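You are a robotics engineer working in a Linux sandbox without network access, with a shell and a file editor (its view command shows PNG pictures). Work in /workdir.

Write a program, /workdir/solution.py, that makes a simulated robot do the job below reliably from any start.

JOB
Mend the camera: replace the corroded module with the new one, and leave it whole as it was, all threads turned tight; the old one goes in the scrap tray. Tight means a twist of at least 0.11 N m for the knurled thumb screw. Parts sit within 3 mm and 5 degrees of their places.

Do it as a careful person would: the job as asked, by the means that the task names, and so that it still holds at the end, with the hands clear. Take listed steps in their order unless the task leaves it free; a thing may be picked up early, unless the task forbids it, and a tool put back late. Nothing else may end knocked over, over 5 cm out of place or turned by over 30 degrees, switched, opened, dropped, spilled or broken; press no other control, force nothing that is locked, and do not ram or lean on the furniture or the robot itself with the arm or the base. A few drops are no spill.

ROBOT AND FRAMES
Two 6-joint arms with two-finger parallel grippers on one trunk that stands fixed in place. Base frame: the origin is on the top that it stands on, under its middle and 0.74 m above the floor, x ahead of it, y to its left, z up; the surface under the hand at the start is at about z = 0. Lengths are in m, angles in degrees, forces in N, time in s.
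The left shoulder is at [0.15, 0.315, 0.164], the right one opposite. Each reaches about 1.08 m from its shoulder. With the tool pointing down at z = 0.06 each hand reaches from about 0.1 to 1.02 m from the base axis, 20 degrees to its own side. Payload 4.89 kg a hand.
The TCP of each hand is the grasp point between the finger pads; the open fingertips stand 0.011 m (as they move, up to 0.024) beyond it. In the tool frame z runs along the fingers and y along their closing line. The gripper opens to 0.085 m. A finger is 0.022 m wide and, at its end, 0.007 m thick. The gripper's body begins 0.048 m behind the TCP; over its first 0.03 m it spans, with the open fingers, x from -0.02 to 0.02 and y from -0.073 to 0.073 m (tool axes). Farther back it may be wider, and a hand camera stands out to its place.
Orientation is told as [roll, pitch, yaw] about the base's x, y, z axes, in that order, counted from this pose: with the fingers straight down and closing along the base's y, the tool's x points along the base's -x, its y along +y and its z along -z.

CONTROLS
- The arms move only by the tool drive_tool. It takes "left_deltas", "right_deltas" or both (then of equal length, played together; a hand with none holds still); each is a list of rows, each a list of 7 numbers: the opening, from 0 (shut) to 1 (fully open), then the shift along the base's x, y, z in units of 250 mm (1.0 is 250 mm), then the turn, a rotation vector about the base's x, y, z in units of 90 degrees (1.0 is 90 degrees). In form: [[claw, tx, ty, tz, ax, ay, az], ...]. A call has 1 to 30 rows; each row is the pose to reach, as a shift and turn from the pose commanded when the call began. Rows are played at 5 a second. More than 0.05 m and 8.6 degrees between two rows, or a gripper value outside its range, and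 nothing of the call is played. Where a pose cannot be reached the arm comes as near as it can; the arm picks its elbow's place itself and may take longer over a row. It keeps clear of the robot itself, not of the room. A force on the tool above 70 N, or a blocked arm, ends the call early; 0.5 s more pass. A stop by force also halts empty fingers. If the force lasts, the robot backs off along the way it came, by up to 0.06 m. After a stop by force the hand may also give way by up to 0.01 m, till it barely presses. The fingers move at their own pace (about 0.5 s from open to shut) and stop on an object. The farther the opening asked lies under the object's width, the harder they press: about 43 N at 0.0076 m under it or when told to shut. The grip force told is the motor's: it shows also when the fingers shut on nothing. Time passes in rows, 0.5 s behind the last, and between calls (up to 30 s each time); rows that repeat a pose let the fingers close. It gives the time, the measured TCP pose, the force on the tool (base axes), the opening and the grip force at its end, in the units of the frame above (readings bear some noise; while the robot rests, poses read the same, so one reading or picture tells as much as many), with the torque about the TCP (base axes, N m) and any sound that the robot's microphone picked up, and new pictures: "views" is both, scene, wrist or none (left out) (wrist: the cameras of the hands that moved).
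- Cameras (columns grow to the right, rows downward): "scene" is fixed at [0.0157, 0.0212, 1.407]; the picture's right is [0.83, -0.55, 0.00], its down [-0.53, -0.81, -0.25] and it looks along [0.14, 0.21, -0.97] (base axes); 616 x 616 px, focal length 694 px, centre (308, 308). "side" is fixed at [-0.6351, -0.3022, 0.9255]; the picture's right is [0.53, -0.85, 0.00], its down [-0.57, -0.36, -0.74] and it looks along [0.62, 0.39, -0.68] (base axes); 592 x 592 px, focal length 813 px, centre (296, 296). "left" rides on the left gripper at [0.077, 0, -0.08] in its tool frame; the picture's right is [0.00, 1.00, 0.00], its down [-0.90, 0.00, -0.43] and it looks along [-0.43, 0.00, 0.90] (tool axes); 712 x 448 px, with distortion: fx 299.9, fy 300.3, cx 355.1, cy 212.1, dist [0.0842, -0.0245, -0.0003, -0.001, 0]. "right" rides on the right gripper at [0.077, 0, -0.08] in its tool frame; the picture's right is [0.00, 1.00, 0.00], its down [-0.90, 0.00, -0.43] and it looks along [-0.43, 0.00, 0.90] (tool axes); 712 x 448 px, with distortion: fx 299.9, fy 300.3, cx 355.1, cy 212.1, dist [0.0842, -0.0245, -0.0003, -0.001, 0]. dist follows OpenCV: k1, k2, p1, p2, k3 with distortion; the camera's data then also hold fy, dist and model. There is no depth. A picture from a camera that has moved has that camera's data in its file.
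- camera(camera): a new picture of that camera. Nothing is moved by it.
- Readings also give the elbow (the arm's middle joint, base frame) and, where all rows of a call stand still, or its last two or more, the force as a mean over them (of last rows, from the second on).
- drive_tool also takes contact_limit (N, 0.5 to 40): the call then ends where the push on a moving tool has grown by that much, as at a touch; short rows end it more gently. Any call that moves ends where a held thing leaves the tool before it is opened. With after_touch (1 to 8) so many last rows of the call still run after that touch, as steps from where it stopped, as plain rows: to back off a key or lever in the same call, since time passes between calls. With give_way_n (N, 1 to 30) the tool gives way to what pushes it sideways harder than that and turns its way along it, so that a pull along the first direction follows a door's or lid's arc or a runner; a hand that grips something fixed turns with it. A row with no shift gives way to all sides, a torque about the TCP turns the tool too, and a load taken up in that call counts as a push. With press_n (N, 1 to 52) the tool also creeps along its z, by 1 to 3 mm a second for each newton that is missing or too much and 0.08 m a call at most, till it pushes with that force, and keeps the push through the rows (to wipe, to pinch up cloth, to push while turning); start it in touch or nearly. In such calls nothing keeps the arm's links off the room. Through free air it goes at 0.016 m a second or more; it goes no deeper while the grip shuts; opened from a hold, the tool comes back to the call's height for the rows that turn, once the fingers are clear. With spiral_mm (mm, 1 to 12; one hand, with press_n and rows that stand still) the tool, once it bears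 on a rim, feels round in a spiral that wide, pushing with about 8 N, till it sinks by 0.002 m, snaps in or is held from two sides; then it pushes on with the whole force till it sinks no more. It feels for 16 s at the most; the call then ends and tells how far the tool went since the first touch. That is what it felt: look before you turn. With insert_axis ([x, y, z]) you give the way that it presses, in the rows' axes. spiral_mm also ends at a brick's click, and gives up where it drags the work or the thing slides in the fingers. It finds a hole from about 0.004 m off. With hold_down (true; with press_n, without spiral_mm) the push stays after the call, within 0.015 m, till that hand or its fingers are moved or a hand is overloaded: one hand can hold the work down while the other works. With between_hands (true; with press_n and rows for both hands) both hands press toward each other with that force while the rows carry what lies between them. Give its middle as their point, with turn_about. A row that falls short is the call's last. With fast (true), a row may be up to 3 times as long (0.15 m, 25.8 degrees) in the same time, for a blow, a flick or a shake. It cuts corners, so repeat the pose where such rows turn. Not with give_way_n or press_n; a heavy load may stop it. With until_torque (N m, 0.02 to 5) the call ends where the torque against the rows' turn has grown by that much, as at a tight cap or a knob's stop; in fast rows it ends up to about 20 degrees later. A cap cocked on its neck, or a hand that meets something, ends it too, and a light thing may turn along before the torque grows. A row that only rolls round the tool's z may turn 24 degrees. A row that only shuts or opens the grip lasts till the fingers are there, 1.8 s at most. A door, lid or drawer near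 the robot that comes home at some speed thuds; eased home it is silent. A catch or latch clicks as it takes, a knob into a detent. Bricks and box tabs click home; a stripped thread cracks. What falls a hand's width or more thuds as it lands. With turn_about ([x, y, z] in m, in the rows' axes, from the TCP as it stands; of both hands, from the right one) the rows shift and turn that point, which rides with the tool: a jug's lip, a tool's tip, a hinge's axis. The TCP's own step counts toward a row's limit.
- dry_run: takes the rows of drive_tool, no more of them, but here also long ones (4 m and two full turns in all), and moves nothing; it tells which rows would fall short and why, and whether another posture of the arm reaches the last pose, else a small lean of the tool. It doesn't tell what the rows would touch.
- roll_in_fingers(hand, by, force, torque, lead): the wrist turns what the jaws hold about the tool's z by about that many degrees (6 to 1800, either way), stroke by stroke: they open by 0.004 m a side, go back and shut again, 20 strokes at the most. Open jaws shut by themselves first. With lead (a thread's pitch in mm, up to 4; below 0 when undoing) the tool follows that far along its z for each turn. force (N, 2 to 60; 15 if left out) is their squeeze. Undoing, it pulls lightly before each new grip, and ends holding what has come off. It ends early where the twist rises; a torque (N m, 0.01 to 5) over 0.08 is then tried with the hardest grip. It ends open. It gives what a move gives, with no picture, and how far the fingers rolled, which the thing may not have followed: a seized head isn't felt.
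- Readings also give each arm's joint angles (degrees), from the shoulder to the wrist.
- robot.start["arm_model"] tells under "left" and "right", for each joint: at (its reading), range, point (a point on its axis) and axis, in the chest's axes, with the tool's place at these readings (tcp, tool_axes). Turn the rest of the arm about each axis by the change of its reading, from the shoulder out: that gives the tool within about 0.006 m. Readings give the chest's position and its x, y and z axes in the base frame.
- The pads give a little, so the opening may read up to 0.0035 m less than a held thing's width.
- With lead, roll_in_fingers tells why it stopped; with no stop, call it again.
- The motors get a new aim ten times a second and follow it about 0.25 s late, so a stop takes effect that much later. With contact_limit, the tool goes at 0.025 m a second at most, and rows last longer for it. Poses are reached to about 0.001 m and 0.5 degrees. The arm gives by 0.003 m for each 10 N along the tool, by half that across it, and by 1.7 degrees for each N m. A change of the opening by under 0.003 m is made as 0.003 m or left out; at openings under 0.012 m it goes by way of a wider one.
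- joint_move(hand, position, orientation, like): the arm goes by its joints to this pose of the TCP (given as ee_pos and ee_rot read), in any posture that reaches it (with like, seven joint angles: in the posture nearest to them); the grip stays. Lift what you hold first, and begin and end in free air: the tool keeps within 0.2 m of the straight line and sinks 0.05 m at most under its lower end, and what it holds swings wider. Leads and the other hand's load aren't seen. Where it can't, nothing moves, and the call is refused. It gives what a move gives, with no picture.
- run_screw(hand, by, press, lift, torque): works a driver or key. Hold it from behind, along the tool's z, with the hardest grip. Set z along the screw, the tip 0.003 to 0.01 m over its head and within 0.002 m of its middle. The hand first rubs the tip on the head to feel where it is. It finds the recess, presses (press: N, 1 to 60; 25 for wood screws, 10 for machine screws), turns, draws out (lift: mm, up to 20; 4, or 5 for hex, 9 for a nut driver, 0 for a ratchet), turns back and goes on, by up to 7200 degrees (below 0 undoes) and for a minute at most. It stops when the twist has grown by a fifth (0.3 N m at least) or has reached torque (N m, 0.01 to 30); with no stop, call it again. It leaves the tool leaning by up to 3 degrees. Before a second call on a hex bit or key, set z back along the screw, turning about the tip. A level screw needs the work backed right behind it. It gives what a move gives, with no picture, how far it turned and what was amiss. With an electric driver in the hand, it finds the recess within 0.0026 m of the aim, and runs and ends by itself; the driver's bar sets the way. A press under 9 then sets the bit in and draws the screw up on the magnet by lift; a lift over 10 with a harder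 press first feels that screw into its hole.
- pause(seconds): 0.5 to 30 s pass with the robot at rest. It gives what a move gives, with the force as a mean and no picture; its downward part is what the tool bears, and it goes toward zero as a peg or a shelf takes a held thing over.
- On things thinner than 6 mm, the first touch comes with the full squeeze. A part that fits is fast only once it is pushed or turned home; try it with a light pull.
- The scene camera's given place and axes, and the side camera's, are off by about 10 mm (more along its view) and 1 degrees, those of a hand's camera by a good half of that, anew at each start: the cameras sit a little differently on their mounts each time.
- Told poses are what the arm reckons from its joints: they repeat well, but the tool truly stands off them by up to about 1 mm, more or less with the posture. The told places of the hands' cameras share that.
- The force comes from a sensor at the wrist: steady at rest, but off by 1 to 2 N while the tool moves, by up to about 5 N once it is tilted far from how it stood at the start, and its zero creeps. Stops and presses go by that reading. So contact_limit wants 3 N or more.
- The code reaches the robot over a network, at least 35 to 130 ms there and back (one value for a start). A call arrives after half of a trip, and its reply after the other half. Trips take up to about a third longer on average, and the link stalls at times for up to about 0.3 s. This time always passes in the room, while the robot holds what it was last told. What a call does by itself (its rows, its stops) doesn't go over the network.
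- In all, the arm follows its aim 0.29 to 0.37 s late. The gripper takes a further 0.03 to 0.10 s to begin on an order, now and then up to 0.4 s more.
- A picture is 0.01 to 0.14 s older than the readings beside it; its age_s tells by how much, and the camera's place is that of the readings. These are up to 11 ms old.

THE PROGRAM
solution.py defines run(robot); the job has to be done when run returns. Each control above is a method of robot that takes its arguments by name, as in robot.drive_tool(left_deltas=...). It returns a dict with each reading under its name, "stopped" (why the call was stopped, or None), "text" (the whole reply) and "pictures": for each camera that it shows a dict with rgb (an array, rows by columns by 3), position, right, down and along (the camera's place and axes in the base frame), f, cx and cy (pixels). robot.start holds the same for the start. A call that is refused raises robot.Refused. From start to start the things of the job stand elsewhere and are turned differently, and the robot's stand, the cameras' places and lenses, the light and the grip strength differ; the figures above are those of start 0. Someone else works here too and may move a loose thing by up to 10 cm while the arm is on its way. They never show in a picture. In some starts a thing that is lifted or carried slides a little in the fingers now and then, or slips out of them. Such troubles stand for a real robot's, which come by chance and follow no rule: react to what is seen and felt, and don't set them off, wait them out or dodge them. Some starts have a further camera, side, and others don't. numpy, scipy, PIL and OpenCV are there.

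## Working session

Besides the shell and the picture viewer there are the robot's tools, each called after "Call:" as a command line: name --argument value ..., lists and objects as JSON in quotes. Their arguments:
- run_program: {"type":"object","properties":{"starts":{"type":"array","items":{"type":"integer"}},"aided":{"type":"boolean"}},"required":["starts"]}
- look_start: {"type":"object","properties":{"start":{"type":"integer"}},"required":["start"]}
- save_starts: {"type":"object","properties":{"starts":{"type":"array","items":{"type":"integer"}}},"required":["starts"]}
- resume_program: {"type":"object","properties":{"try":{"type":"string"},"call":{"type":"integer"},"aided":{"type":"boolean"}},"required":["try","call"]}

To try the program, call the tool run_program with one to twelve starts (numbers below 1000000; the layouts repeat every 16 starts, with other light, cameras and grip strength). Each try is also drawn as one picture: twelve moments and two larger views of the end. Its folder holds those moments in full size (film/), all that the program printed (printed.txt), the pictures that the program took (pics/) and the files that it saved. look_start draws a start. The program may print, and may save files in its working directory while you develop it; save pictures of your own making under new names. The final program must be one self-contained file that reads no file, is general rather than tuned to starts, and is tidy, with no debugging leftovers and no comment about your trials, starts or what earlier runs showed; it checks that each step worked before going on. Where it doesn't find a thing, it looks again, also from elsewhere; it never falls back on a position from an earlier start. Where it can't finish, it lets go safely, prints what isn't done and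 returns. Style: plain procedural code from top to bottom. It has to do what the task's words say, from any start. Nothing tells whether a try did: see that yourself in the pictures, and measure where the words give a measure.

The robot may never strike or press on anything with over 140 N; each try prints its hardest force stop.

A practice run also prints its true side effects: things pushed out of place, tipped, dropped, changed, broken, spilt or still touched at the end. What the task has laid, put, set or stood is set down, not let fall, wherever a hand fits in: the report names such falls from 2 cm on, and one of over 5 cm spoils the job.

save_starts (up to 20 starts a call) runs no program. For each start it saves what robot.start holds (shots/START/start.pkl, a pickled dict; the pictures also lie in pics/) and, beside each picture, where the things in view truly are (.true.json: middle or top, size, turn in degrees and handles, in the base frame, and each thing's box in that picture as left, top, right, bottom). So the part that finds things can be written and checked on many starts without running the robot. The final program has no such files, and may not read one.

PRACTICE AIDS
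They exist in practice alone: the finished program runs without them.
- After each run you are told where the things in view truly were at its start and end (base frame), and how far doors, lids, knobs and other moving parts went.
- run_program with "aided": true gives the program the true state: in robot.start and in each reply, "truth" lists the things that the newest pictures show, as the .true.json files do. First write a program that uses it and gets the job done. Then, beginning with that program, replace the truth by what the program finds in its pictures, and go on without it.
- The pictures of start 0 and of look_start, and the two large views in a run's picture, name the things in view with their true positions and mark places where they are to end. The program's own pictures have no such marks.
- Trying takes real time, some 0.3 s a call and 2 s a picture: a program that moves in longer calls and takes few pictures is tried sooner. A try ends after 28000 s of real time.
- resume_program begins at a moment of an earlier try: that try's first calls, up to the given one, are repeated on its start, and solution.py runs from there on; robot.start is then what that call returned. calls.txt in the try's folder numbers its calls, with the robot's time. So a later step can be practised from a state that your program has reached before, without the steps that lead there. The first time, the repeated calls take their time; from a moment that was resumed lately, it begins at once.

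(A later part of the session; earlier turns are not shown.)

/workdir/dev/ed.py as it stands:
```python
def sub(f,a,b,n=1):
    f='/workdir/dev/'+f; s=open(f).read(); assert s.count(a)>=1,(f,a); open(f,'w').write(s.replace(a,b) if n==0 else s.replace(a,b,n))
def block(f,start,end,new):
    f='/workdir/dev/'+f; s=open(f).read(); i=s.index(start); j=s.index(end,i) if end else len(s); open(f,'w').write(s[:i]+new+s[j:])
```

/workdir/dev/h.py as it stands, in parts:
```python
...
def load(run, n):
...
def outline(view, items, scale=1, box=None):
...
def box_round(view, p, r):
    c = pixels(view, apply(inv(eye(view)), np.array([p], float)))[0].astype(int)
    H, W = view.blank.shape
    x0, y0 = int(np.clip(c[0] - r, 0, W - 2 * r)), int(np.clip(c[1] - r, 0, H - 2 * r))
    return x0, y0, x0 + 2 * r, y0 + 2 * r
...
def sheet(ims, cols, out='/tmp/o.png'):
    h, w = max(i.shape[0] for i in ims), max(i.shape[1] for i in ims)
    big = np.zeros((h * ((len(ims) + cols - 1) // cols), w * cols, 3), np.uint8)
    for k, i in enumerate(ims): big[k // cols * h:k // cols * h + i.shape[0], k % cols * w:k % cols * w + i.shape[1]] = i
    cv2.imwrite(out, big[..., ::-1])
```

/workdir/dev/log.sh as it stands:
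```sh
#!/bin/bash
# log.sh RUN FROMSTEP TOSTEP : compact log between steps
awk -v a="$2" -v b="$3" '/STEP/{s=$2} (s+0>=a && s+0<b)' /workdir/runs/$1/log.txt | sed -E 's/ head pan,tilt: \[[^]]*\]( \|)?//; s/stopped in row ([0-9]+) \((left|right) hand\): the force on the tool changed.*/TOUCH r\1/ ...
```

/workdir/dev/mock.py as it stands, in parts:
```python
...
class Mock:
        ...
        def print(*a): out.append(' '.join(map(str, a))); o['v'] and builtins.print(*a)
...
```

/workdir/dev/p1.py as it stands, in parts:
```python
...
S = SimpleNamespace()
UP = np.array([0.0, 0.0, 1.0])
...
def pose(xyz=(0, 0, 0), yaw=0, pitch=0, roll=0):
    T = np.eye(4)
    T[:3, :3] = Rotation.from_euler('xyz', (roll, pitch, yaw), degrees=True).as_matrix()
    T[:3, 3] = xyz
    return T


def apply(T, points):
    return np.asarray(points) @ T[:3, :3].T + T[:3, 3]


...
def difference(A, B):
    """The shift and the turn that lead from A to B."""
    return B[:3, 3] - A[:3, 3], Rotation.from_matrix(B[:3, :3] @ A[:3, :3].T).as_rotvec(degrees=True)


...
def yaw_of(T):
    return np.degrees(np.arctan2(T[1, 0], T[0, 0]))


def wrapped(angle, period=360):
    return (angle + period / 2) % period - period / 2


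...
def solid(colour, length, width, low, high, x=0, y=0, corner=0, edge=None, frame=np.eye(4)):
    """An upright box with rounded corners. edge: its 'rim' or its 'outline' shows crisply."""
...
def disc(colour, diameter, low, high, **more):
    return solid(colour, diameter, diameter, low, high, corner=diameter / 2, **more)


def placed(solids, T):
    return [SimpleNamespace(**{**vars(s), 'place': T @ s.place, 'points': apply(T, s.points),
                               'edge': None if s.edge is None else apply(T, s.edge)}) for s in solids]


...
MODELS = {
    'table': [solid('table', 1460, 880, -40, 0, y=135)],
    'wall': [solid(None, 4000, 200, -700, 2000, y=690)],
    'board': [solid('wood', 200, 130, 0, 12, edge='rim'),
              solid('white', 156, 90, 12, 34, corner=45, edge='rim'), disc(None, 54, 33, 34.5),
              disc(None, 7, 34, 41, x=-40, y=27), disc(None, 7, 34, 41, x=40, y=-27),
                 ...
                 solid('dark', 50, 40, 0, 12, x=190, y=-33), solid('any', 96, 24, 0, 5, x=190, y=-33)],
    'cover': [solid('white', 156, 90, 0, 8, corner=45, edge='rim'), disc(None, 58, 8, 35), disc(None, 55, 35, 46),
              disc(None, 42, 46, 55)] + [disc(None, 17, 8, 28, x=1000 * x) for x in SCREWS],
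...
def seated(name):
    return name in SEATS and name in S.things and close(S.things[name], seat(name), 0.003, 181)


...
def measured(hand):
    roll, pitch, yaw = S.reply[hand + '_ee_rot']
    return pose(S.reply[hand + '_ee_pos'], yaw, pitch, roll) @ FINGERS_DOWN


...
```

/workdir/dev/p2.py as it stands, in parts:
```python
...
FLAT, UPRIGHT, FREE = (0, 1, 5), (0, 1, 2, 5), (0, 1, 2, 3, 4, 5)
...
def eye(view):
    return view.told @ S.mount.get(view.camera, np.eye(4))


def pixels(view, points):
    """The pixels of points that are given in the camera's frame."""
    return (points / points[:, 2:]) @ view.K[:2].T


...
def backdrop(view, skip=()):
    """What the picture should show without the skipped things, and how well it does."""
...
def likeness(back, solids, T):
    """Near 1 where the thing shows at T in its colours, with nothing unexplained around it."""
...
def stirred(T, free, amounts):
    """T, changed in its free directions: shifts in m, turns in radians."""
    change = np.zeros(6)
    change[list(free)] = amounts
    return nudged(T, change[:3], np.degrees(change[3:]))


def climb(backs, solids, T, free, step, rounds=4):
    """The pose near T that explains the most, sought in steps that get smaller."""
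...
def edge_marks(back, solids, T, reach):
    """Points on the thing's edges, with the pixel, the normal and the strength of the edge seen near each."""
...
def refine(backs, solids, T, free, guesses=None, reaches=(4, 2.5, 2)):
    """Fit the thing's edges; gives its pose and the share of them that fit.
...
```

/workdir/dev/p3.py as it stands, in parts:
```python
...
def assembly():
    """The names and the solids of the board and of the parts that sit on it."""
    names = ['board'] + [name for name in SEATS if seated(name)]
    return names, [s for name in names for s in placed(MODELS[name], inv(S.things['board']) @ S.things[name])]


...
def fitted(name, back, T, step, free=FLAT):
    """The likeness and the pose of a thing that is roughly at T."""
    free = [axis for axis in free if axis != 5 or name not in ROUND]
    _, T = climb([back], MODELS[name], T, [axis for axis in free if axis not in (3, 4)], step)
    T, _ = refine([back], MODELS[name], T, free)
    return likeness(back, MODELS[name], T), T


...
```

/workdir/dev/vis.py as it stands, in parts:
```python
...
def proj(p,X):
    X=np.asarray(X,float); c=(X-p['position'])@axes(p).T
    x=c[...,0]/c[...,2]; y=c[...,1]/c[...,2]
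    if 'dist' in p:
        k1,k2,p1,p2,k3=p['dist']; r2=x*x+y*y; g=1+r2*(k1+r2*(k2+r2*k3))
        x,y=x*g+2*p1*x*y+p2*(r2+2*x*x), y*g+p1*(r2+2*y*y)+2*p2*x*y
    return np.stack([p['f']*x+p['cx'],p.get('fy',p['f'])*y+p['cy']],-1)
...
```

```bash
cd /workdir; for s in 0 5 9 14; do dev/log.sh 019_start$s 5 6 175 | grep "lower\|release>set\|FIT" | tail -n +2; echo; done; dev/log.sh 019_start5 12 13 175 | grep "lower\|release>set\|FIT\|feel";  dev/log.sh 019_start14 12 13 175 | grep "lower\|release>set\|FIT\|feel"
```

```text
   c106 264 l lower>shift 15 [0.3139,0.203,0.0472] [0.1,-0.1,135.3] F [-0.1,-0.1,-1.5] Tz 0.02 w 0.058 
   c107 267 l lower>shift 13 [0.314,0.2027,0.0311] [0.1,-0.1,135.3] F [0.7,-0.2,-1.7] Tz 0.02 w 0.058 TOUCH r11
   c108 268 l set_down>release>set_fingers 3 [0.314,0.2027,0.0308] [0.1,-0.1,135.3] F [-0.1,0.2,-0.4] Tz 0.01 w 0.0662 
  FIT cover like 0.79 [310.8 201.9   0. ] z([0. 0. 1.]) y-135.0 moved [-2.7 -1.2  0. ] [ 0.   0.  -0.1] err [-2.2 -1.1 -0.5] truth [0.313,0.203,0.028] yaw -135.0 tilt 0

   c104 266 r lower>shift 15 [0.2669,-0.1558,0.0476] [-0.2,0.1,-165.1] F [0.4,-0.2,-0.8] Tz 0.0 w 0.056 
   c105 268 r lower>shift 13 [0.2665,-0.1562,0.0437] [-0.2,0.1,-165.1] F [0.3,0.1,-1.2] Tz 0.02 w 0.056 TOUCH r4
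   c106 269 r lower>shift 9 [0.2671,-0.1559,0.0424] [0.1,-0.3,-165.2] F [0.9,0.1,-1.7] Tz 0.0 w 0.056 TOUCH r4
   c107 270 r lower>shift 9 [0.267,-0.156,0.042] [0.2,-0.5,-165.3] F [0.4,0.0,-1.7] Tz -0.02 w 0.056 TOUCH r4
   c108 272 r set_down>release>set_fingers 3 [0.267,-0.156,0.0422] [-0.1,-0.3,-165.0] F [0.3,0.1,-0.2] Tz -0.01 w 0.0643 
  FIT cover like 0.57 [ 268.  -157.1    0. ] z([0. 0. 1.]) y-0.5 moved [ 1.4 -0.9  0. ] [ 0.   0.  -0.4] err [ 1.  -3.1 -6.5] truth [0.267,-0.154,0.034] yaw -1.0 tilt 8

   c121 305 r lower>shift 15 [0.178,-0.081,0.0468] [0.1,-0.1,150.1] F [-0.4,-0.1,-0.7] Tz 0.02 w 0.056 
   c122 308 r lower>shift 13 [0.1774,-0.0812,0.0311] [0.2,-0.1,150.1] F [-0.4,-0.4,0.8] Tz -0.01 w 0.056 TOUCH r11
   c123 309 r set_down>release>set_fingers 3 [0.1775,-0.0812,0.031] [0.1,-0.1,150.1] F [-0.2,-0.2,1.0] Tz 0.0 w 0.0644 
  FIT cover like 0.87 [177.1 -82.9   0. ] z([0. 0. 1.]) y-45.0 moved [ 0.1 -1.8  0. ] [0. 0. 0.] err [ 0.1 -1.9 -0.5] truth [0.177,-0.081,0.028] yaw -45.0 tilt 0

   c106 269 r lower>shift 15 [0.2017,-0.0843,0.0471] [0.0,0.1,15.2] F [0.2,0.3,-1.7] Tz 0.01 w 0.0561 
   c107 270 r lower>shift 13 [0.2021,-0.084,0.043] [0.0,0.0,15.2] F [-0.8,0.2,-1.8] Tz -0.01 w 0.0561 TOUCH r5
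   c108 272 r lower>shift 9 [0.2025,-0.084,0.0385] [-0.4,0.2,15.2] F [-0.5,0.2,-1.2] Tz 0.0 w 0.0561 TOUCH r6
   c109 273 r lower>shift 7 [0.2025,-0.0842,0.0384] [-0.4,0.2,15.2] F [-0.9,0.8,-0.3] Tz 0.01 w 0.0561 TOUCH r4
   c110 275 r set_down>release>set_fingers 3 [0.2016,-0.0836,0.0384] [0.3,0.0,15.1] F [-0.1,0.4,0.0] Tz 0.01 w 0.0644 
  FIT cover like 0.69 [201.1 -86.4   0. ] z([0. 0. 1.]) y2.9 moved [-1.2 -1.9  0. ] [0.  0.  2.9] err [-0.9 -4.4 -6.5] truth [0.202,-0.082,0.034] yaw 0.0 tilt 7

  FIT cover like 0.72 [ 268.5 -157.1    0. ] z([0. 0. 1.]) y-0.5 moved [ 1.9 -0.9  0. ] [ 0.   0.  -0.4] err [ 1.5 -3.1 -6.5] truth [0.267,-0.154,0.034] yaw -1.0 tilt 8
  FIT cover like 0.55 [ 268.5 -157.1    0. ] z([0. 0. 1.]) y-0.3 moved [-0.  0.  0.] [0.  0.  0.1] err [ 1.5 -3.1 -6.5] truth [0.267,-0.154,0.034] yaw -1.0 tilt 8
  FIT cover like 0.55 [ 268.6 -157.1    0. ] z([0. 0. 1.]) y179.6 moved [-0.1  1.2  0. ] [ 0.  0. -2.] err [ 1.6 -3.1 -6.5] truth [0.267,-0.154,0.034] yaw -1.0 tilt 8
  FIT cover like 0.63 [ 262.8 -305.1   79.6] z([-0.019  0.215  0.976]) y-48.1 moved [ 2.7 -0.5 -2. ] [-12.4  -1.3  -3.5] err [  1.3   5.8 -10.5] truth [0.261,-0.305,0.117] yaw
   c235 502 r lower>shift 8 [0.2619,-0.3055,0.0848] [0.9,0.1,150.0] F [0.6,-0.1,-1.1] Tz -0.01 w 0.056 
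   c236 505 r lower>shift 11 [0.2623,-0.306,0.0712] [1.0,0.2,150.0] F [1.1,-0.8,-1.0] Tz -0.01 w 0.056 TOUCH r9
   c237 506 r put_in_seat>release>set_fingers 3 [0.2618,-0.3047,0.0713] [1.1,-0.3,150.0] F [1.0,-0.5,0.2] Tz -0.01 w 0.0643 
  FIT cover like 0.85 [ 262.9 -307.2   34. ] z([0. 0. 1.]) y-44.9 moved [ 2.6 -1.8  0. ] [0.  0.  0.2] err [ 1.9 -2.2 -0.5] truth [0.261,-0.305,0.062] yaw -45.0 tilt 0
  FIT cover like 0.67 [203.5 -85.7   0. ] z([0. 0. 1.]) y0.7 moved [ 1.1 -1.2  0. ] [0.  0.  0.7] err [ 1.5 -3.7 -6.5] truth [0.202,-0.082,0.034] yaw 0.0 tilt 7
  FIT cover like 0.58 [204.3 -85.7   0. ] z([0. 0. 1.]) y0.8 moved [0.8 0.  0. ] [0.  0.  0.1] err [ 2.3 -3.7 -6.5] truth [0.202,-0.082,0.034] yaw 0.0 tilt 7
  FIT cover like 0.58 [204.3 -85.7   0. ] z([0. 0. 1.]) y0.8 moved [0.7 1.  0. ] [0.  0.  0.8] err [ 2.3 -3.7 -6.5] truth [0.202,-0.082,0.034] yaw 0.0 tilt 7
  FIT cover like 0.91 [ 192.  -234.5   88.7] z([ 0.    -0.015  1.   ]) y-45.0 moved [2.8 0.5 6.7] [ 0.9  0.  -0.3] err [-1.  -2.9  0.2] truth [0.193,-0.232,0.116] yaw -45.0 ti
   c270 570 r lower>shift 8 [0.1899,-0.235,0.0833] [-0.5,0.1,-134.9] F [0.2,0.0,-1.1] Tz 0.0 w 0.0581 
   c271 572 r lower>shift 11 [0.1893,-0.2357,0.0679] [-0.2,0.3,-134.9] F [-1.4,0.7,-5.0] Tz 0.02 w 0.0581 TOUCH r10
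   c272 575 r put_in_seat>release>set_fingers 3 [0.1892,-0.2358,0.0679] [-0.1,0.3,-134.9] F [-0.6,0.0,0.1] Tz 0.03 w 0.0663 
  FIT cover like 0.75 [ 191.6 -237.8   34. ] z([0. 0. 1.]) y-44.6 moved [ 2.2 -2.8  0. ] [0.  0.  0.4] err [ 2.6 -2.8 -0.5] truth [0.189,-0.235,0.062] yaw -44.0 tilt 0
```

```bash
cd /workdir; cat > dev/held.py <<'E'
exec(open('/workdir/dev/h.py').read())
NAMES = {'cover': ('dome cover', 0.0275), 'shroud': ('lens shroud', 0.018), 'ring': ('infrared lamp ring', 0.005), 'old module': ('corroded module', 0), 'new module': ('new module', 0)}
which = [a for a in sys.argv[1:] if a in NAMES]; ims = []
if 'holes' in sys.argv: MODELS['cover'] += [disc(None, 7, 8, 8.1, x=-40, y=27, edge='rim'), disc(None, 7, 8, 8.1, x=40, y=-27, edge='rim')]
for run in [a for a in sys.argv[1:] if '_start' in a]:
    for f in sorted(glob.glob('/workdir/runs/%s/v*.pkl' % run)):
        if pickle.load(open(f, 'rb'))['S']['held']:
            d = load(run, int(f[-7:-4])); h = S.held
            if which and h.name not in which: continue
            tool = measured(S.hand); T = tool @ h.in_tool; n, z = NAMES[h.name]
            t = [t for t in d['truth'] if t['name'] == n]
            if not t: continue
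            t = t[0]; back = backdrop(d['view']); back.known = ~back.hidden; v = back.view; told = v.told; v.told = inv(tool) @ told
            free = (0, 2, 4) + (5,) * (h.name == 'cover') + (1,) * ('y' in sys.argv)
            F = h.in_tool
            if 'climb' in sys.argv: _, F = climb([back], MODELS[h.name], F, free, 0.002)
            F, share = refine([back], MODELS[h.name], F, free, reaches=(12, 6, 3, 2))
            like = likeness(back, MODELS[h.name], F); v.told = told; F = tool @ F
            e = lambda T: np.round(tool[:3, :3].T @ (t['centre'] - apply(T, (0, 0, z))) * 1000, 1)
            print(run[4:], f[-7:-4], h.name, 'exp', e(T), '%.1f' % wrapped(t['yaw'] - yaw_of(T), 90), 'tilt', t.get('tilt'), '| fit', e(F), '%.1f' % wrapped(t['yaw'] - yaw_of(F), 90), 'tilt %.1f' % np.degrees(np.arccos(F[2, 2])), 'share %.2f like %.2f' % (share, like))
            ims.append(outline(v, [(MODELS[h.name][:1] + MODELS[h.name][6:] if h.name == 'cover' else MODELS[h.name], F, (255, 0, 0))], 1, (56, 0, 656, 400) if h.name == 'cover' else (206, 140, 506, 440)))
sheet(ims[-6:] if 'cover' in which else ims[:16], 2 if 'cover' in which else 4)
E
python3 dev/held.py 019_start{0,5,9,14} cover holes y
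```

```text
start0 010 cover exp [-0.5  0.4  0.1] -0.2 tilt 0 | fit [ 0.8  0.6 -0.1] 0.1 tilt 8.8 share 0.82 like 0.92
start0 103 cover exp [-0.9 -0.   0.2] 0.5 tilt 1 | fit [-0.8  1.3  2.4] -0.1 tilt 3.9 share 0.71 like 0.87
start5 010 cover exp [-0.3 -0.2  0.5] 0.1 tilt 0 | fit [-1.2 -1.1  0.7] 0.3 tilt 3.0 share 0.52 like 0.91
start5 038 cover exp [ 1.1 -0.  -7.9] -0.8 tilt 6 | fit [0.4 0.7 2.4] -1.2 tilt 0.3 share 0.64 like 0.89
start9 018 cover exp [-0.2  0.   0.5] 0.0 tilt 0 | fit [-0.9 -1.5  1.1] -0.4 tilt 2.4 share 0.51 like 0.91
start9 045 cover exp [-2.5 -0.3 -0.6] -0.0 tilt 0 | fit [-3.1 -1.7  0.5] 0.3 tilt 1.2 share 0.67 like 0.94
start9 048 cover exp [-1.   0.  -0.3] -0.1 tilt 0 | fit [-1.8 -1.6  0.4] -0.1 tilt 1.3 share 0.59 like 0.94
start14 010 cover exp [-0.4  0.1  0.2] 0.1 tilt 0 | fit [-0.9  0.3  0.1] 0.5 tilt 2.7 share 0.67 like 0.96
start14 044 cover exp [ 4.9  0.5 -6.5] -0.3 tilt 8 | fit [ 2.7 -0.6  0.2] -0.4 tilt 0.5 share 0.87 like 0.91
```

View /tmp/o.png

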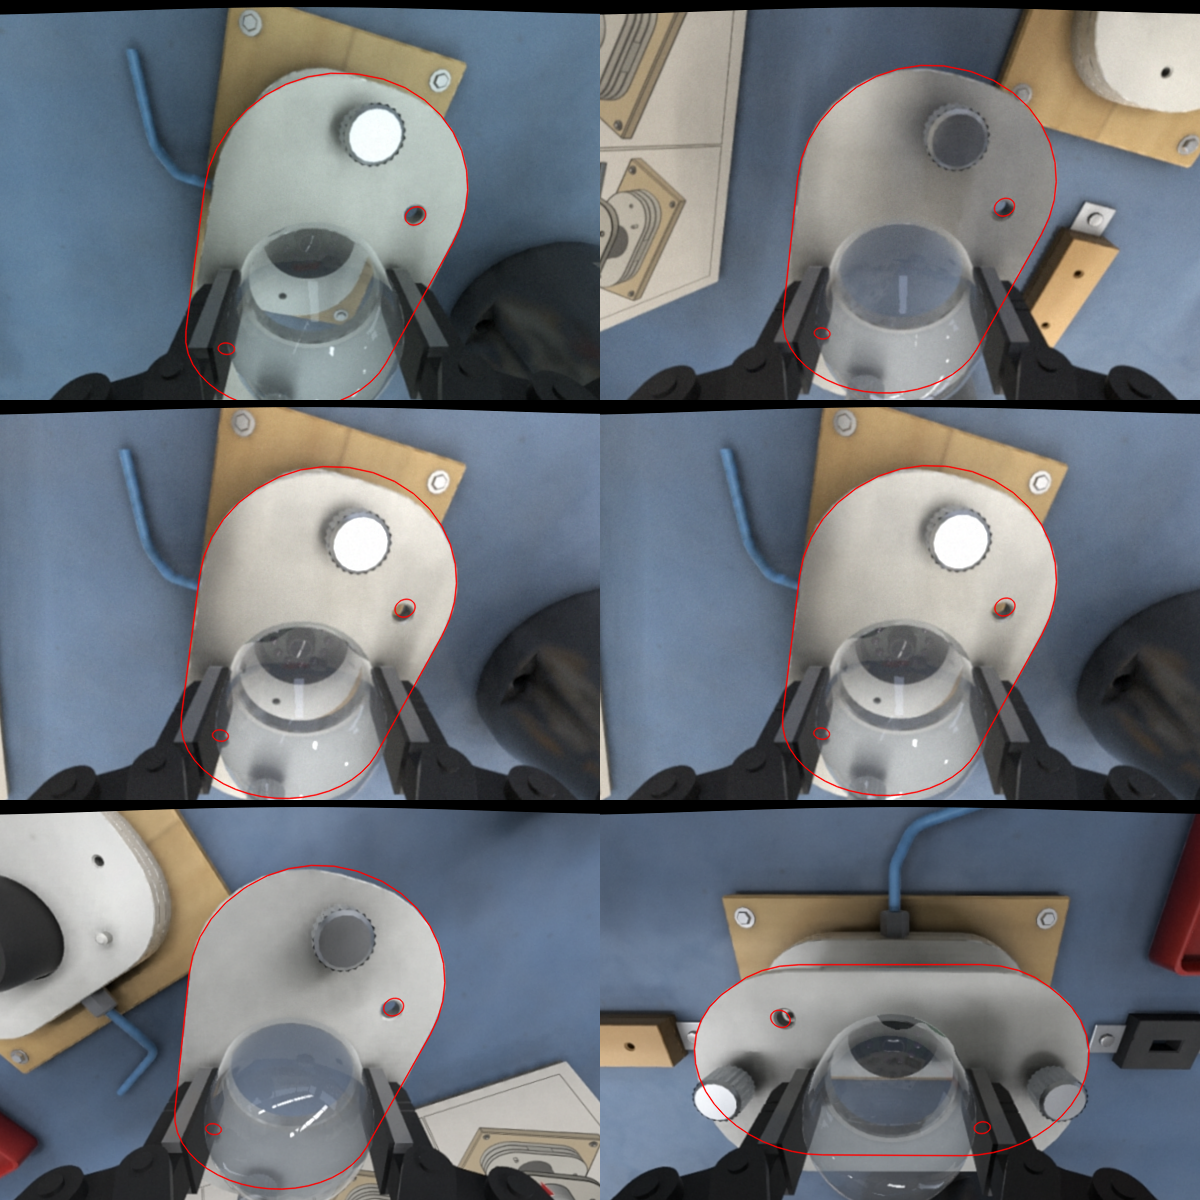

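```bash
cd /workdir; cat > /tmp/d.py <<'E'
exec(open('/workdir/dev/h.py').read())
def rect(v,T,z,half=(0.085,0.052),res=0.00028):
    xs=np.arange(-half[0],half[0],res); ys=np.arange(half[1],-half[1],-res); X,Y=np.meshgrid(xs,ys)
    P=apply(inv(eye(v))@T,np.c_[X.ravel(),Y.ravel(),np.full(X.size,z)]); f=pixels(v,P).astype(np.float32).reshape(*X.shape,2)
    im=np.clip(cv2.remap(v.rgb,f,None,cv2.INTER_CUBIC),0,255).astype(np.uint8)
    return im,lambda p:np.c_[(p[:,0]+half[0])/res,(half[1]-p[:,1])/res]
ims=[]
for run,n in (('019_start0',102),('019_start9',44),('019_start9',43),('019_start9',47),('019_start0',11),('019_start9',19)):
    d=load(run,n); v=d['view']; t=d['T']['dome cover']; T=pose((*t['centre'][:2],0),t['yaw'])
    like,T=fitted('cover',backdrop(v,('cover',)),T,0.002)
    im,px=rect(v,T,0.008)
    h=cv2.convexHull(px(MODELS['cover'][0].edge).astype(np.float32))[:,0]
    cv2.polylines(im,[np.round(h*16).astype(np.int32)],True,(255,0,0),1,cv2.LINE_AA,4)
    for p in px(np.array([[-.04,.027],[.04,-.027],[.062,0],[-.062,0],[0,0]])): cv2.drawMarker(im,tuple(p.round().astype(int)),(255,0,0),0,8)
    ims.append(im)
sheet(ims[:4],2)
E
python3 /tmp/d.py
```

```text
(no output)
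```

View /tmp/o.png

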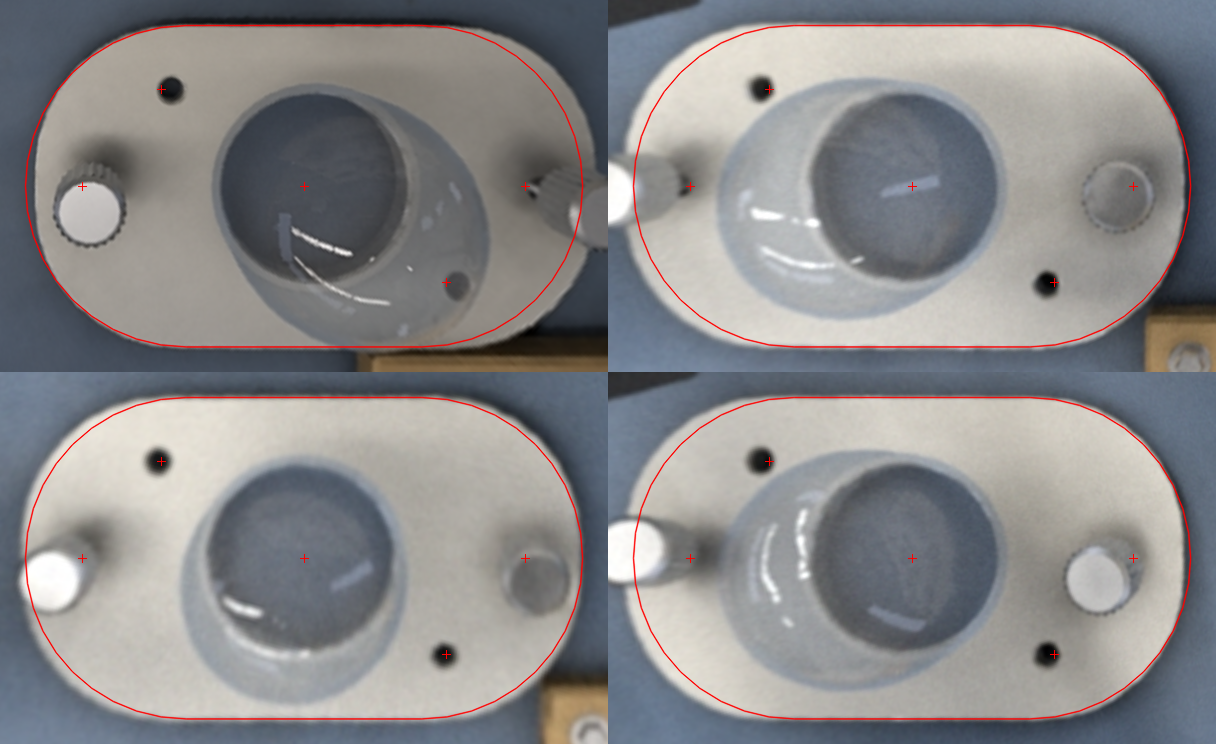

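```bash
cd /workdir; cat > dev/shape.py <<'E'
exec(open('/workdir/dev/h.py').read())
def tune(cases, build, p0, steps, free=FLAT):
    """cases: (back, T, mount); build(p) -> solids.  Joint least squares over shape and poses."""
    p = np.array(p0, float); Ts = [c[1] for c in cases]
    for it, reach in enumerate((8, 4, 3, 2, 2)):
        J, R, Wt = [], [], []
        for k, (back, _, mount) in enumerate(cases):
            S.mount = mount; solids = build(p)
            Ts[k], _ = refine([back], solids, Ts[k], free, reaches=(reach,))
            pts, flat, nor, w = edge_marks(back, solids, Ts[k], reach)
            if len(w) < 10: continue
            E = np.vstack([s.edge if s.edge is not None and s.colour != 'metal' else s.points for s in solids])
            def res(T, P): return ((pixels(back.view, apply(inv(eye(back.view)) @ T, P)) - flat) * nor).sum(1)
            r = res(Ts[k], pts); ww = w / (1 + (r / (0.3 * reach)) ** 2)
            Jp = np.array([(res(stirred(Ts[k], free, e * 1e-4), pts) - r) for e in np.eye(len(free))]).T
            Js = []
            for j in range(len(p)):
                q = p.copy(); q[j] += steps[j]; new = build(q)
                # move each mark with the nearest edge segment of its solid
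                D = np.zeros_like(pts); best = np.full(len(pts), 9.0)
                for s, s2 in zip(solids, new):
                    if s.edge is None: continue
                    A, A2 = s.edge, s2.edge
                    if len(A) != len(A2): continue
                    I, K = np.triu_indices(len(A), 1); d = A[K] - A[I]; L = (d * d).sum(1) + 1e-12
                    for m, x in enumerate(pts):
                        t = np.clip(((x - A[I]) * d).sum(1) / L, 0, 1); e = norm(A[I] + t[:, None] * d - x, axis=1) + 1e-4 * np.sqrt(L); b = e.argmin()
                        if e[b] < best[m]: best[m] = e[b]; D[m] = (1 - t[b]) * (A2 - A)[I[b]] + t[b] * (A2 - A)[K[b]]
                Js.append((res(Ts[k], pts + D) - r) / steps[j])
            Js = np.array(Js).T; sw = np.sqrt(ww)[:, None]
            Q = np.linalg.qr(Jp * sw)[0]; proj = lambda X: X - Q @ (Q.T @ X)
            J.append(proj(Js * sw)); R.append(proj(r[:, None] * sw)[:, 0]); Wt.append(w @ (abs(r) < 0.5) / len(w))
        J, R = np.vstack(J), np.concatenate(R)
        p -= np.linalg.solve(J.T @ J + 0.5 * np.eye(len(p)), J.T @ R); print(np.round(p, 2), 'rms %.3f fine %.2f' % (R.std(), np.mean(Wt)))
    return p, Ts
E
cat > /tmp/d.py <<'E'
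exec(open('/workdir/dev/shape.py').read())
cases=[]
for run,n in (('019_start0',102),('019_start0',101),('019_start9',44),('019_start9',43),('019_start9',47),('019_start0',11),('019_start9',19),('019_start9',46)):
    d=load(run,n); v=d['view']; t=d['T']['dome cover']; T=pose((*t['centre'][:2],0),t['yaw'])
    cases.append((backdrop(v,('cover',)),T,dict(S.mount)))
def build(p): return [solid('white',p[0],p[1],0,8,corner=p[2],edge='rim'),disc(None,p[3],8,8.1,x=-p[4],y=p[5],edge='rim'),disc(None,p[3],8,8.1,x=p[4],y=-p[5],edge='rim')]+MODELS['cover'][1:]
p,Ts=tune(cases,build,[156,90,41,7,40,27],[.05]*6)
for c,T in zip(cases,Ts): print(np.round(difference(c[1],T)[0]*1000,1),np.round(difference(c[1],T)[1][2],1))
E
python3 /tmp/d.py
```

```text
[156.6   90.36  40.28   6.71  40.19  27.12] rms 0.462 fine 0.56
[156.62  90.36  40.24   6.67  40.18  27.16] rms 0.242 fine 0.95
[156.63  90.37  40.26   6.67  40.18  27.15] rms 0.231 fine 0.94
[156.63  90.37  40.25   6.61  40.17  27.16] rms 0.209 fine 0.95
[156.65  90.37  40.27   6.62  40.17  27.12] rms 0.209 fine 0.94
[-0.1  0.6  0. ] 0.1
[0.5 0.2 0. ] 0.4
[-0.9 -0.8  0. ] -0.0
[-0.6 -1.8  0. ] 0.1
[-0.2 -2.2  0. ] 0.1
[-0.2  1.1  0. ] 0.0
[-0.9 -1.   0. ] 0.1
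[-0.2 -2.   0. ] 0.0
```

```bash
cd /workdir; cat > /tmp/e.py <<'E'
exec(open('/workdir/dev/ed.py').read())
block('p1.py', "    'cover': [solid(", "    'shroud':", """    'cover': [solid('white', 156, 90, 0, 8, corner=40, edge='rim'), disc(None, 58, 8, 35), disc(None, 55, 35, 46),
              disc(None, 42, 46, 55), disc(None, 17, 8, 28, x=-62), disc(None, 17, 8, 28, x=62),
              disc(None, 6.6, 8, 8.1, x=-40, y=27, edge='rim'), disc(None, 6.6, 8, 8.1, x=40, y=-27, edge='rim')],
""")
sub('p1.py', "12, 34, corner=45", "12, 34, corner=40")
E
python3 /tmp/e.py; cat > /tmp/d.py <<'E'
exec(open('/workdir/dev/shape.py').read())
def gather(name,tname,z,cond,step=1):
    cases=[]
    for run in ('019_start0','019_start5','019_start9','019_start14'):
        for f in sorted(glob.glob('/workdir/runs/%s/v*.pkl'%run))[7:]:
            n=int(f[-7:-4])
            if run=='019_start0' and 40<n<95: continue
            d=load(run,n); t=d['T'].get(tname)
            if not t or d['cam']=='scene': continue
            c=np.array(t['centre']); tool=measured(S.hand)[:3,3]
            if norm((c-tool)[:2])>0.07 or not cond(t): continue
            T=pose(c-z*UP,t['yaw'])
            if name=='board': T=S.things['board']
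            b=backdrop(d['view'],(name,)); cases.append((b,T,dict(S.mount)))
    print(name,len(cases[::step])); return cases[::step]
c=gather('ring','infrared lamp ring',0.005,lambda t:t['centre'][2]<0.01,2)
tune(c,lambda p:[disc('green',p[0],p[2],p[1],edge='outline')],[38,10,0],[.05]*3,(0,1))
c=gather('shroud','lens shroud',0.018,lambda t:t['centre'][2]<0.02,4)
tune(c,lambda p:[disc('dark',p[0],0,p[4],edge='outline'),disc('dark',p[1],p[4],p[3],edge='outline'),disc('dark',p[2],p[3],p[3]+.2,edge='rim')],[50,46,41,36,18],[.05]*5,(0,1))
c=gather('board','new module',0,lambda t:abs(t['centre'][2]-0.045)<0.002 and not seated('cover') and not S.held,2)
tune(c,lambda p:[solid('wood',p[0],p[1],0,p[2],edge='rim'),solid('white',p[3],p[4],p[2],p[5],corner=p[6],edge='rim')]+MODELS['board'][2:],[200,130,12,156,90,34,40],[.05]*7)
E
python3 /tmp/d.py
```

```text
ring 6
[37.27  8.96  1.14] rms 1.045 fine 0.37
[37.07  9.35  1.22] rms 0.749 fine 0.33
[37.19  9.03  1.27] rms 0.587 fine 0.34
[37.44  8.63  1.63] rms 0.390 fine 0.37
[37.75  7.75  2.18] rms 0.378 fine 0.41
shroud 6
[50.   43.71 40.7  36.19 15.67] rms 1.288 fine 0.30
[50.12 42.5  40.49 36.03 17.11] rms 0.614 fine 0.48
[50.11 41.83 40.43 36.03 18.64] rms 0.388 fine 0.61
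[50.06 41.6  40.39 36.07 20.16] rms 0.261 fine 0.66
[49.98 41.51 40.36 36.17 21.85] rms 0.268 fine 0.66
board 6
[199.88 129.71  11.65 155.66  89.78  34.82  39.81] rms 0.655 fine 0.68
[200.14 129.88  11.52 155.88  89.86  34.73  39.97] rms 0.357 fine 0.84
[200.3  130.01  11.39 156.03  89.94  34.61  40.07] rms 0.296 fine 0.86
[200.42 130.12  11.31 156.15  90.02  34.51  40.15] rms 0.241 fine 0.88
[200.5  130.18  11.24 156.21  90.06  34.44  40.17] rms 0.240 fine 0.87
```

```bash
cd /workdir; cat > /tmp/d.py <<'E'
exec(open('/workdir/dev/h.py').read())
ims=[]
for run,n,name,tn,z in (('019_start5',12,'shroud','lens shroud',.018),('019_start14',12,'shroud','lens shroud',.018),('019_start9',41,'shroud','lens shroud',.018),('019_start9',22,'ring','infrared lamp ring',.005),('019_start14',36,'ring','infrared lamp ring',.005),('019_start5',29,'ring','infrared lamp ring',.005)):
    d=load(run,n); v=d['view']; t=d['T'][tn]; T=pose(np.array(t['centre'])-z*UP)
    box=box_round(v,t['centre'],100)
    v.rgb=255*(np.clip(v.rgb,0,255)/255)**0.6
    ims.append(outline(v,[],2,box))
sheet(ims,3)
E
python3 /tmp/d.py
```

```text
(no output)
```

View /tmp/o.png

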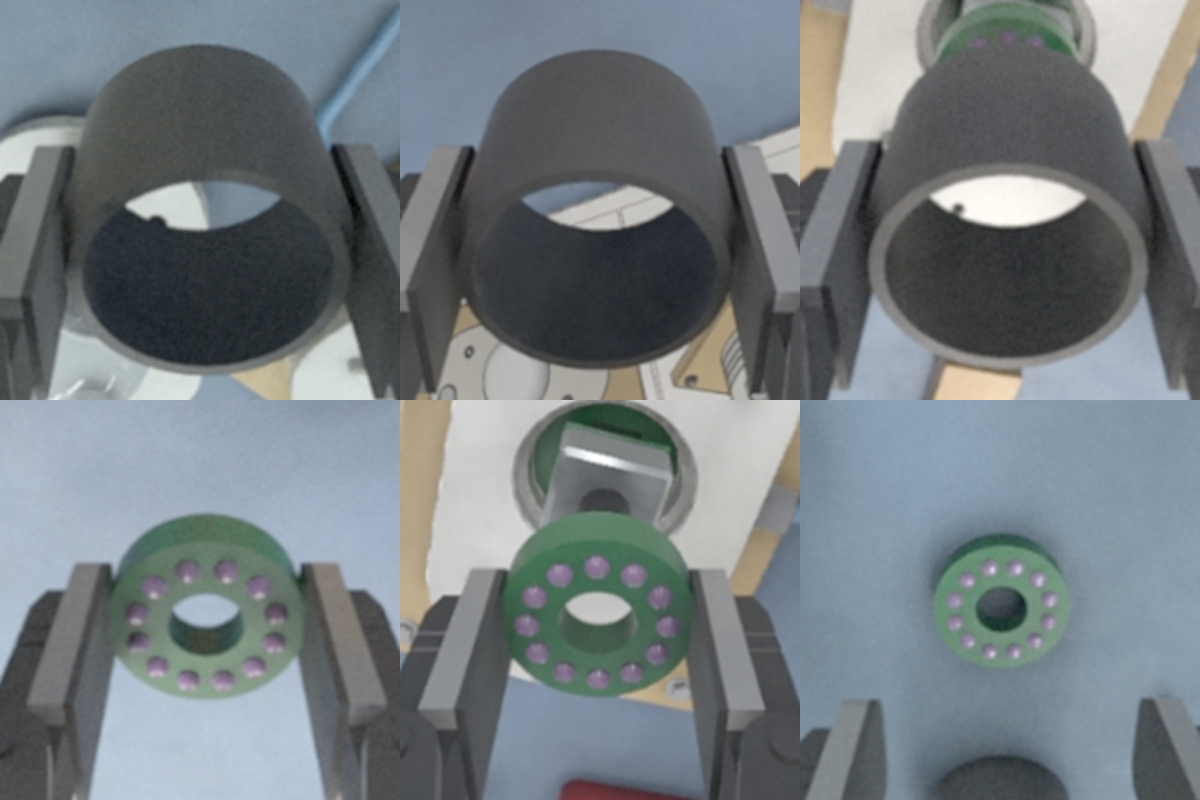

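```bash
cd /workdir; cat > /tmp/e.py <<'E'
exec(open('/workdir/dev/ed.py').read())
sub('p1.py', '''def placed(solids, T):''', '''def tapered(colour, *profile):
    """A round solid with these (diameter, height) from the bottom up."""
    whole = disc(colour, profile[0][0], profile[0][1], profile[-1][1])
    whole.points = whole.edge = np.vstack([disc(colour, size, z, z, edge='rim').edge for size, z in profile])
    return whole


def placed(solids, T):''')
E
python3 /tmp/e.py; cat > /tmp/d.py <<'E'
exec(open('/workdir/dev/shape.py').read())
def gather(name,tname,z,cond,step=1):
    cases=[]
    for run in ('019_start0','019_start5','019_start9','019_start14'):
        for f in sorted(glob.glob('/workdir/runs/%s/v*.pkl'%run))[7:]:
            n=int(f[-7:-4])
            if run=='019_start0' and 40<n<95: continue
            d=load(run,n); t=d['T'].get(tname)
            if not t or d['cam']=='scene': continue
            c=np.array(t['centre']); tool=measured(S.hand)[:3,3]
            if norm((c-tool)[:2])>0.07 or not cond(t): continue
            T=pose(c-z*UP,t['yaw'])
            b=backdrop(d['view'],(name,)); cases.append((b,T,dict(S.mount)))
    print(name,len(cases[::step])); return cases[::step]
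c=gather('ring','infrared lamp ring',0.005,lambda t:S.held and S.held.name=='ring')
p,Ts=tune(c,lambda p:[disc('green',38,0,p[0],edge='outline'),disc(None,p[1],p[0],p[0]+.1,edge='rim')],[8,14.5],[.05]*2,(0,1,2))
print([np.round(difference(k[1],T)[0]*1000,1) for k,T in zip(c,Ts)])
c=gather('shroud','lens shroud',0.018,lambda t:S.held and S.held.name=='shroud')
p,Ts=tune(c,lambda p:[tapered('dark',(50,0),(50,p[0]),(p[1],p[3])),disc('dark',p[2],p[3],p[3]+.1,edge='rim')],[22,44,40,36],[.05]*4,(0,1,2))
print([np.round(difference(k[1],T)[0]*1000,1) for k,T in zip(c,Ts)])
E
python3 /tmp/d.py
```

```text
ring 8
[ 9.22 14.61] rms 0.805 fine 0.58
[ 9.48 14.72] rms 0.391 fine 0.77
[ 9.51 14.75] rms 0.316 fine 0.78
[ 9.53 14.78] rms 0.240 fine 0.80
[ 9.55 14.78] rms 0.240 fine 0.80
[array([  5.6,   9.1, -14.5]), array([0.7, 0.5, 1.8]), array([ 1.1, -0.1,  2.6]), array([ 1.1, -0.1,  1.9]), array([-0.4, -1.1,  1.6]), array([ 0.1, -1.3,  1. ]), array([-0.5, -1.4,  2.2]), array([-0.3, -0.8,  2.1])]
shroud 8
[22.   43.93 40.91 36.5 ] rms 1.146 fine 0.46
[22.   44.24 40.96 36.08] rms 0.653 fine 0.49
[22.   44.71 40.68 35.65] rms 0.474 fine 0.59
[22.   45.36 40.44 35.4 ] rms 0.291 fine 0.63
[22.   45.42 40.41 35.36] rms 0.203 fine 0.83
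[array([0.2, 1.8, 1.9]), array([0.8, 0.5, 1.7]), array([ 0.8, -0.3,  2.2]), array([ 0.7, -0.5,  1.5]), array([ 1.1, -0.1,  0.8]), array([-0.3, -1.2,  0.6]), array([ 0.4, -0.6,  0.9]), array([ 0.9, -1. ,  0.9])]
```

```bash
cd /workdir; cat >> dev/h.py <<'E'
_load, _CAL = load, {}
def recal(run, verbose=False):
    """the mount of the near hand's camera, fitted anew with the present models"""
    if run not in _CAL:
        views = []
        for n in range(1, 12):
            d = _load(run, n)
            if 'survey_board' not in d['who']: break
            views.append(d['view']); t = d['T'].get('dome cover') or t
        _load(run, len(views) + 1); S.things = {k: v for k, v in S.things.items()}; old = S.things['board']
        names, solids = assembly(); backs = [backdrop(v, names) for v in views]
        T, share = refine(backs, solids, old, FLAT, [old] * len(backs))
        _CAL[run] = dict(S.mount)
        if verbose:
            felt = pickle.load(open('/workdir/runs/%s/s05.pkl' % run, 'rb'))[0]['boards'][views[0].camera]
            print(run, len(views), 'share %.2f' % share, 'old-felt', np.round((old - felt)[:2, 3] * 1000, 1), 'new-felt', np.round((T - felt)[:2, 3] * 1000, 1), '%.2f' % difference(felt, T)[1][2], 'truth-felt', np.round((t['centre'] - felt[:3, 3])[:2] * 1000, 1))
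    return _CAL[run]
def load(run, n):
    m = recal(run) if run < '020' else None; d = _load(run, n)
    if m and S.mount: S.mount = dict(m)
    return d
E
cat > /tmp/e.py <<'E'
exec(open('/workdir/dev/h.py').read())
for run in ('019_start0','019_start1','019_start5','019_start9','019_start14'): recal(run,True)
E
python3 /tmp/e.py; python3 /tmp/d.py
```

```text
019_start0 7 share 0.97 old-felt [-0.1  0.7] new-felt [-0.1  0.7] -0.04 truth-felt [-0.3 -0.4]
019_start1 7 share 0.95 old-felt [-1.4 -0.4] new-felt [-1.3 -0.5] -0.11 truth-felt [ 0.5 -0. ]
019_start5 7 share 0.98 old-felt [ 0.5 -0.4] new-felt [ 0.5 -0.4] 0.08 truth-felt [-0.3  0.4]
019_start9 7 share 0.97 old-felt [-0.4 -1. ] new-felt [-0.4 -1.1] 0.09 truth-felt [-0.1  0.4]
019_start14 7 share 0.98 old-felt [ 0.4 -1. ] new-felt [ 0.4 -1.1] -0.00 truth-felt [0.6 0. ]
ring 8
[ 9.57 14.74] rms 0.832 fine 0.60
[ 9.61 14.76] rms 0.283 fine 0.87
[ 9.6  14.77] rms 0.254 fine 0.87
[ 9.61 14.79] rms 0.207 fine 0.88
[ 9.62 14.79] rms 0.204 fine 0.88
[array([0.3, 0.7, 1.7]), array([0.8, 0.3, 1.7]), array([ 1.1, -0.1,  2.3]), array([ 1.2, -0.1,  1.6]), array([-0.1, -1. ,  1.5]), array([ 0.4, -1.4,  0.9]), array([-0.7, -1.5,  2.1]), array([-0.5, -0.7,  2. ])]
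shroud 8
[22.   43.9  40.97 36.56] rms 1.163 fine 0.45
[22.   44.12 41.08 36.15] rms 0.656 fine 0.49
[22.   44.44 40.88 35.76] rms 0.499 fine 0.56
[22.   45.23 40.54 35.43] rms 0.320 fine 0.60
[22.   45.44 40.45 35.36] rms 0.222 fine 0.82
[array([0.2, 1.5, 1.9]), array([0.7, 0.8, 1.8]), array([ 0.9, -0.3,  2. ]), array([ 0.8, -0.6,  1.4]), array([ 0.9, -0.4,  0.8]), array([ 0. , -1.4,  0.6]), array([ 0.2, -0.7,  1. ]), array([ 1.1, -0.8,  1. ])]
```

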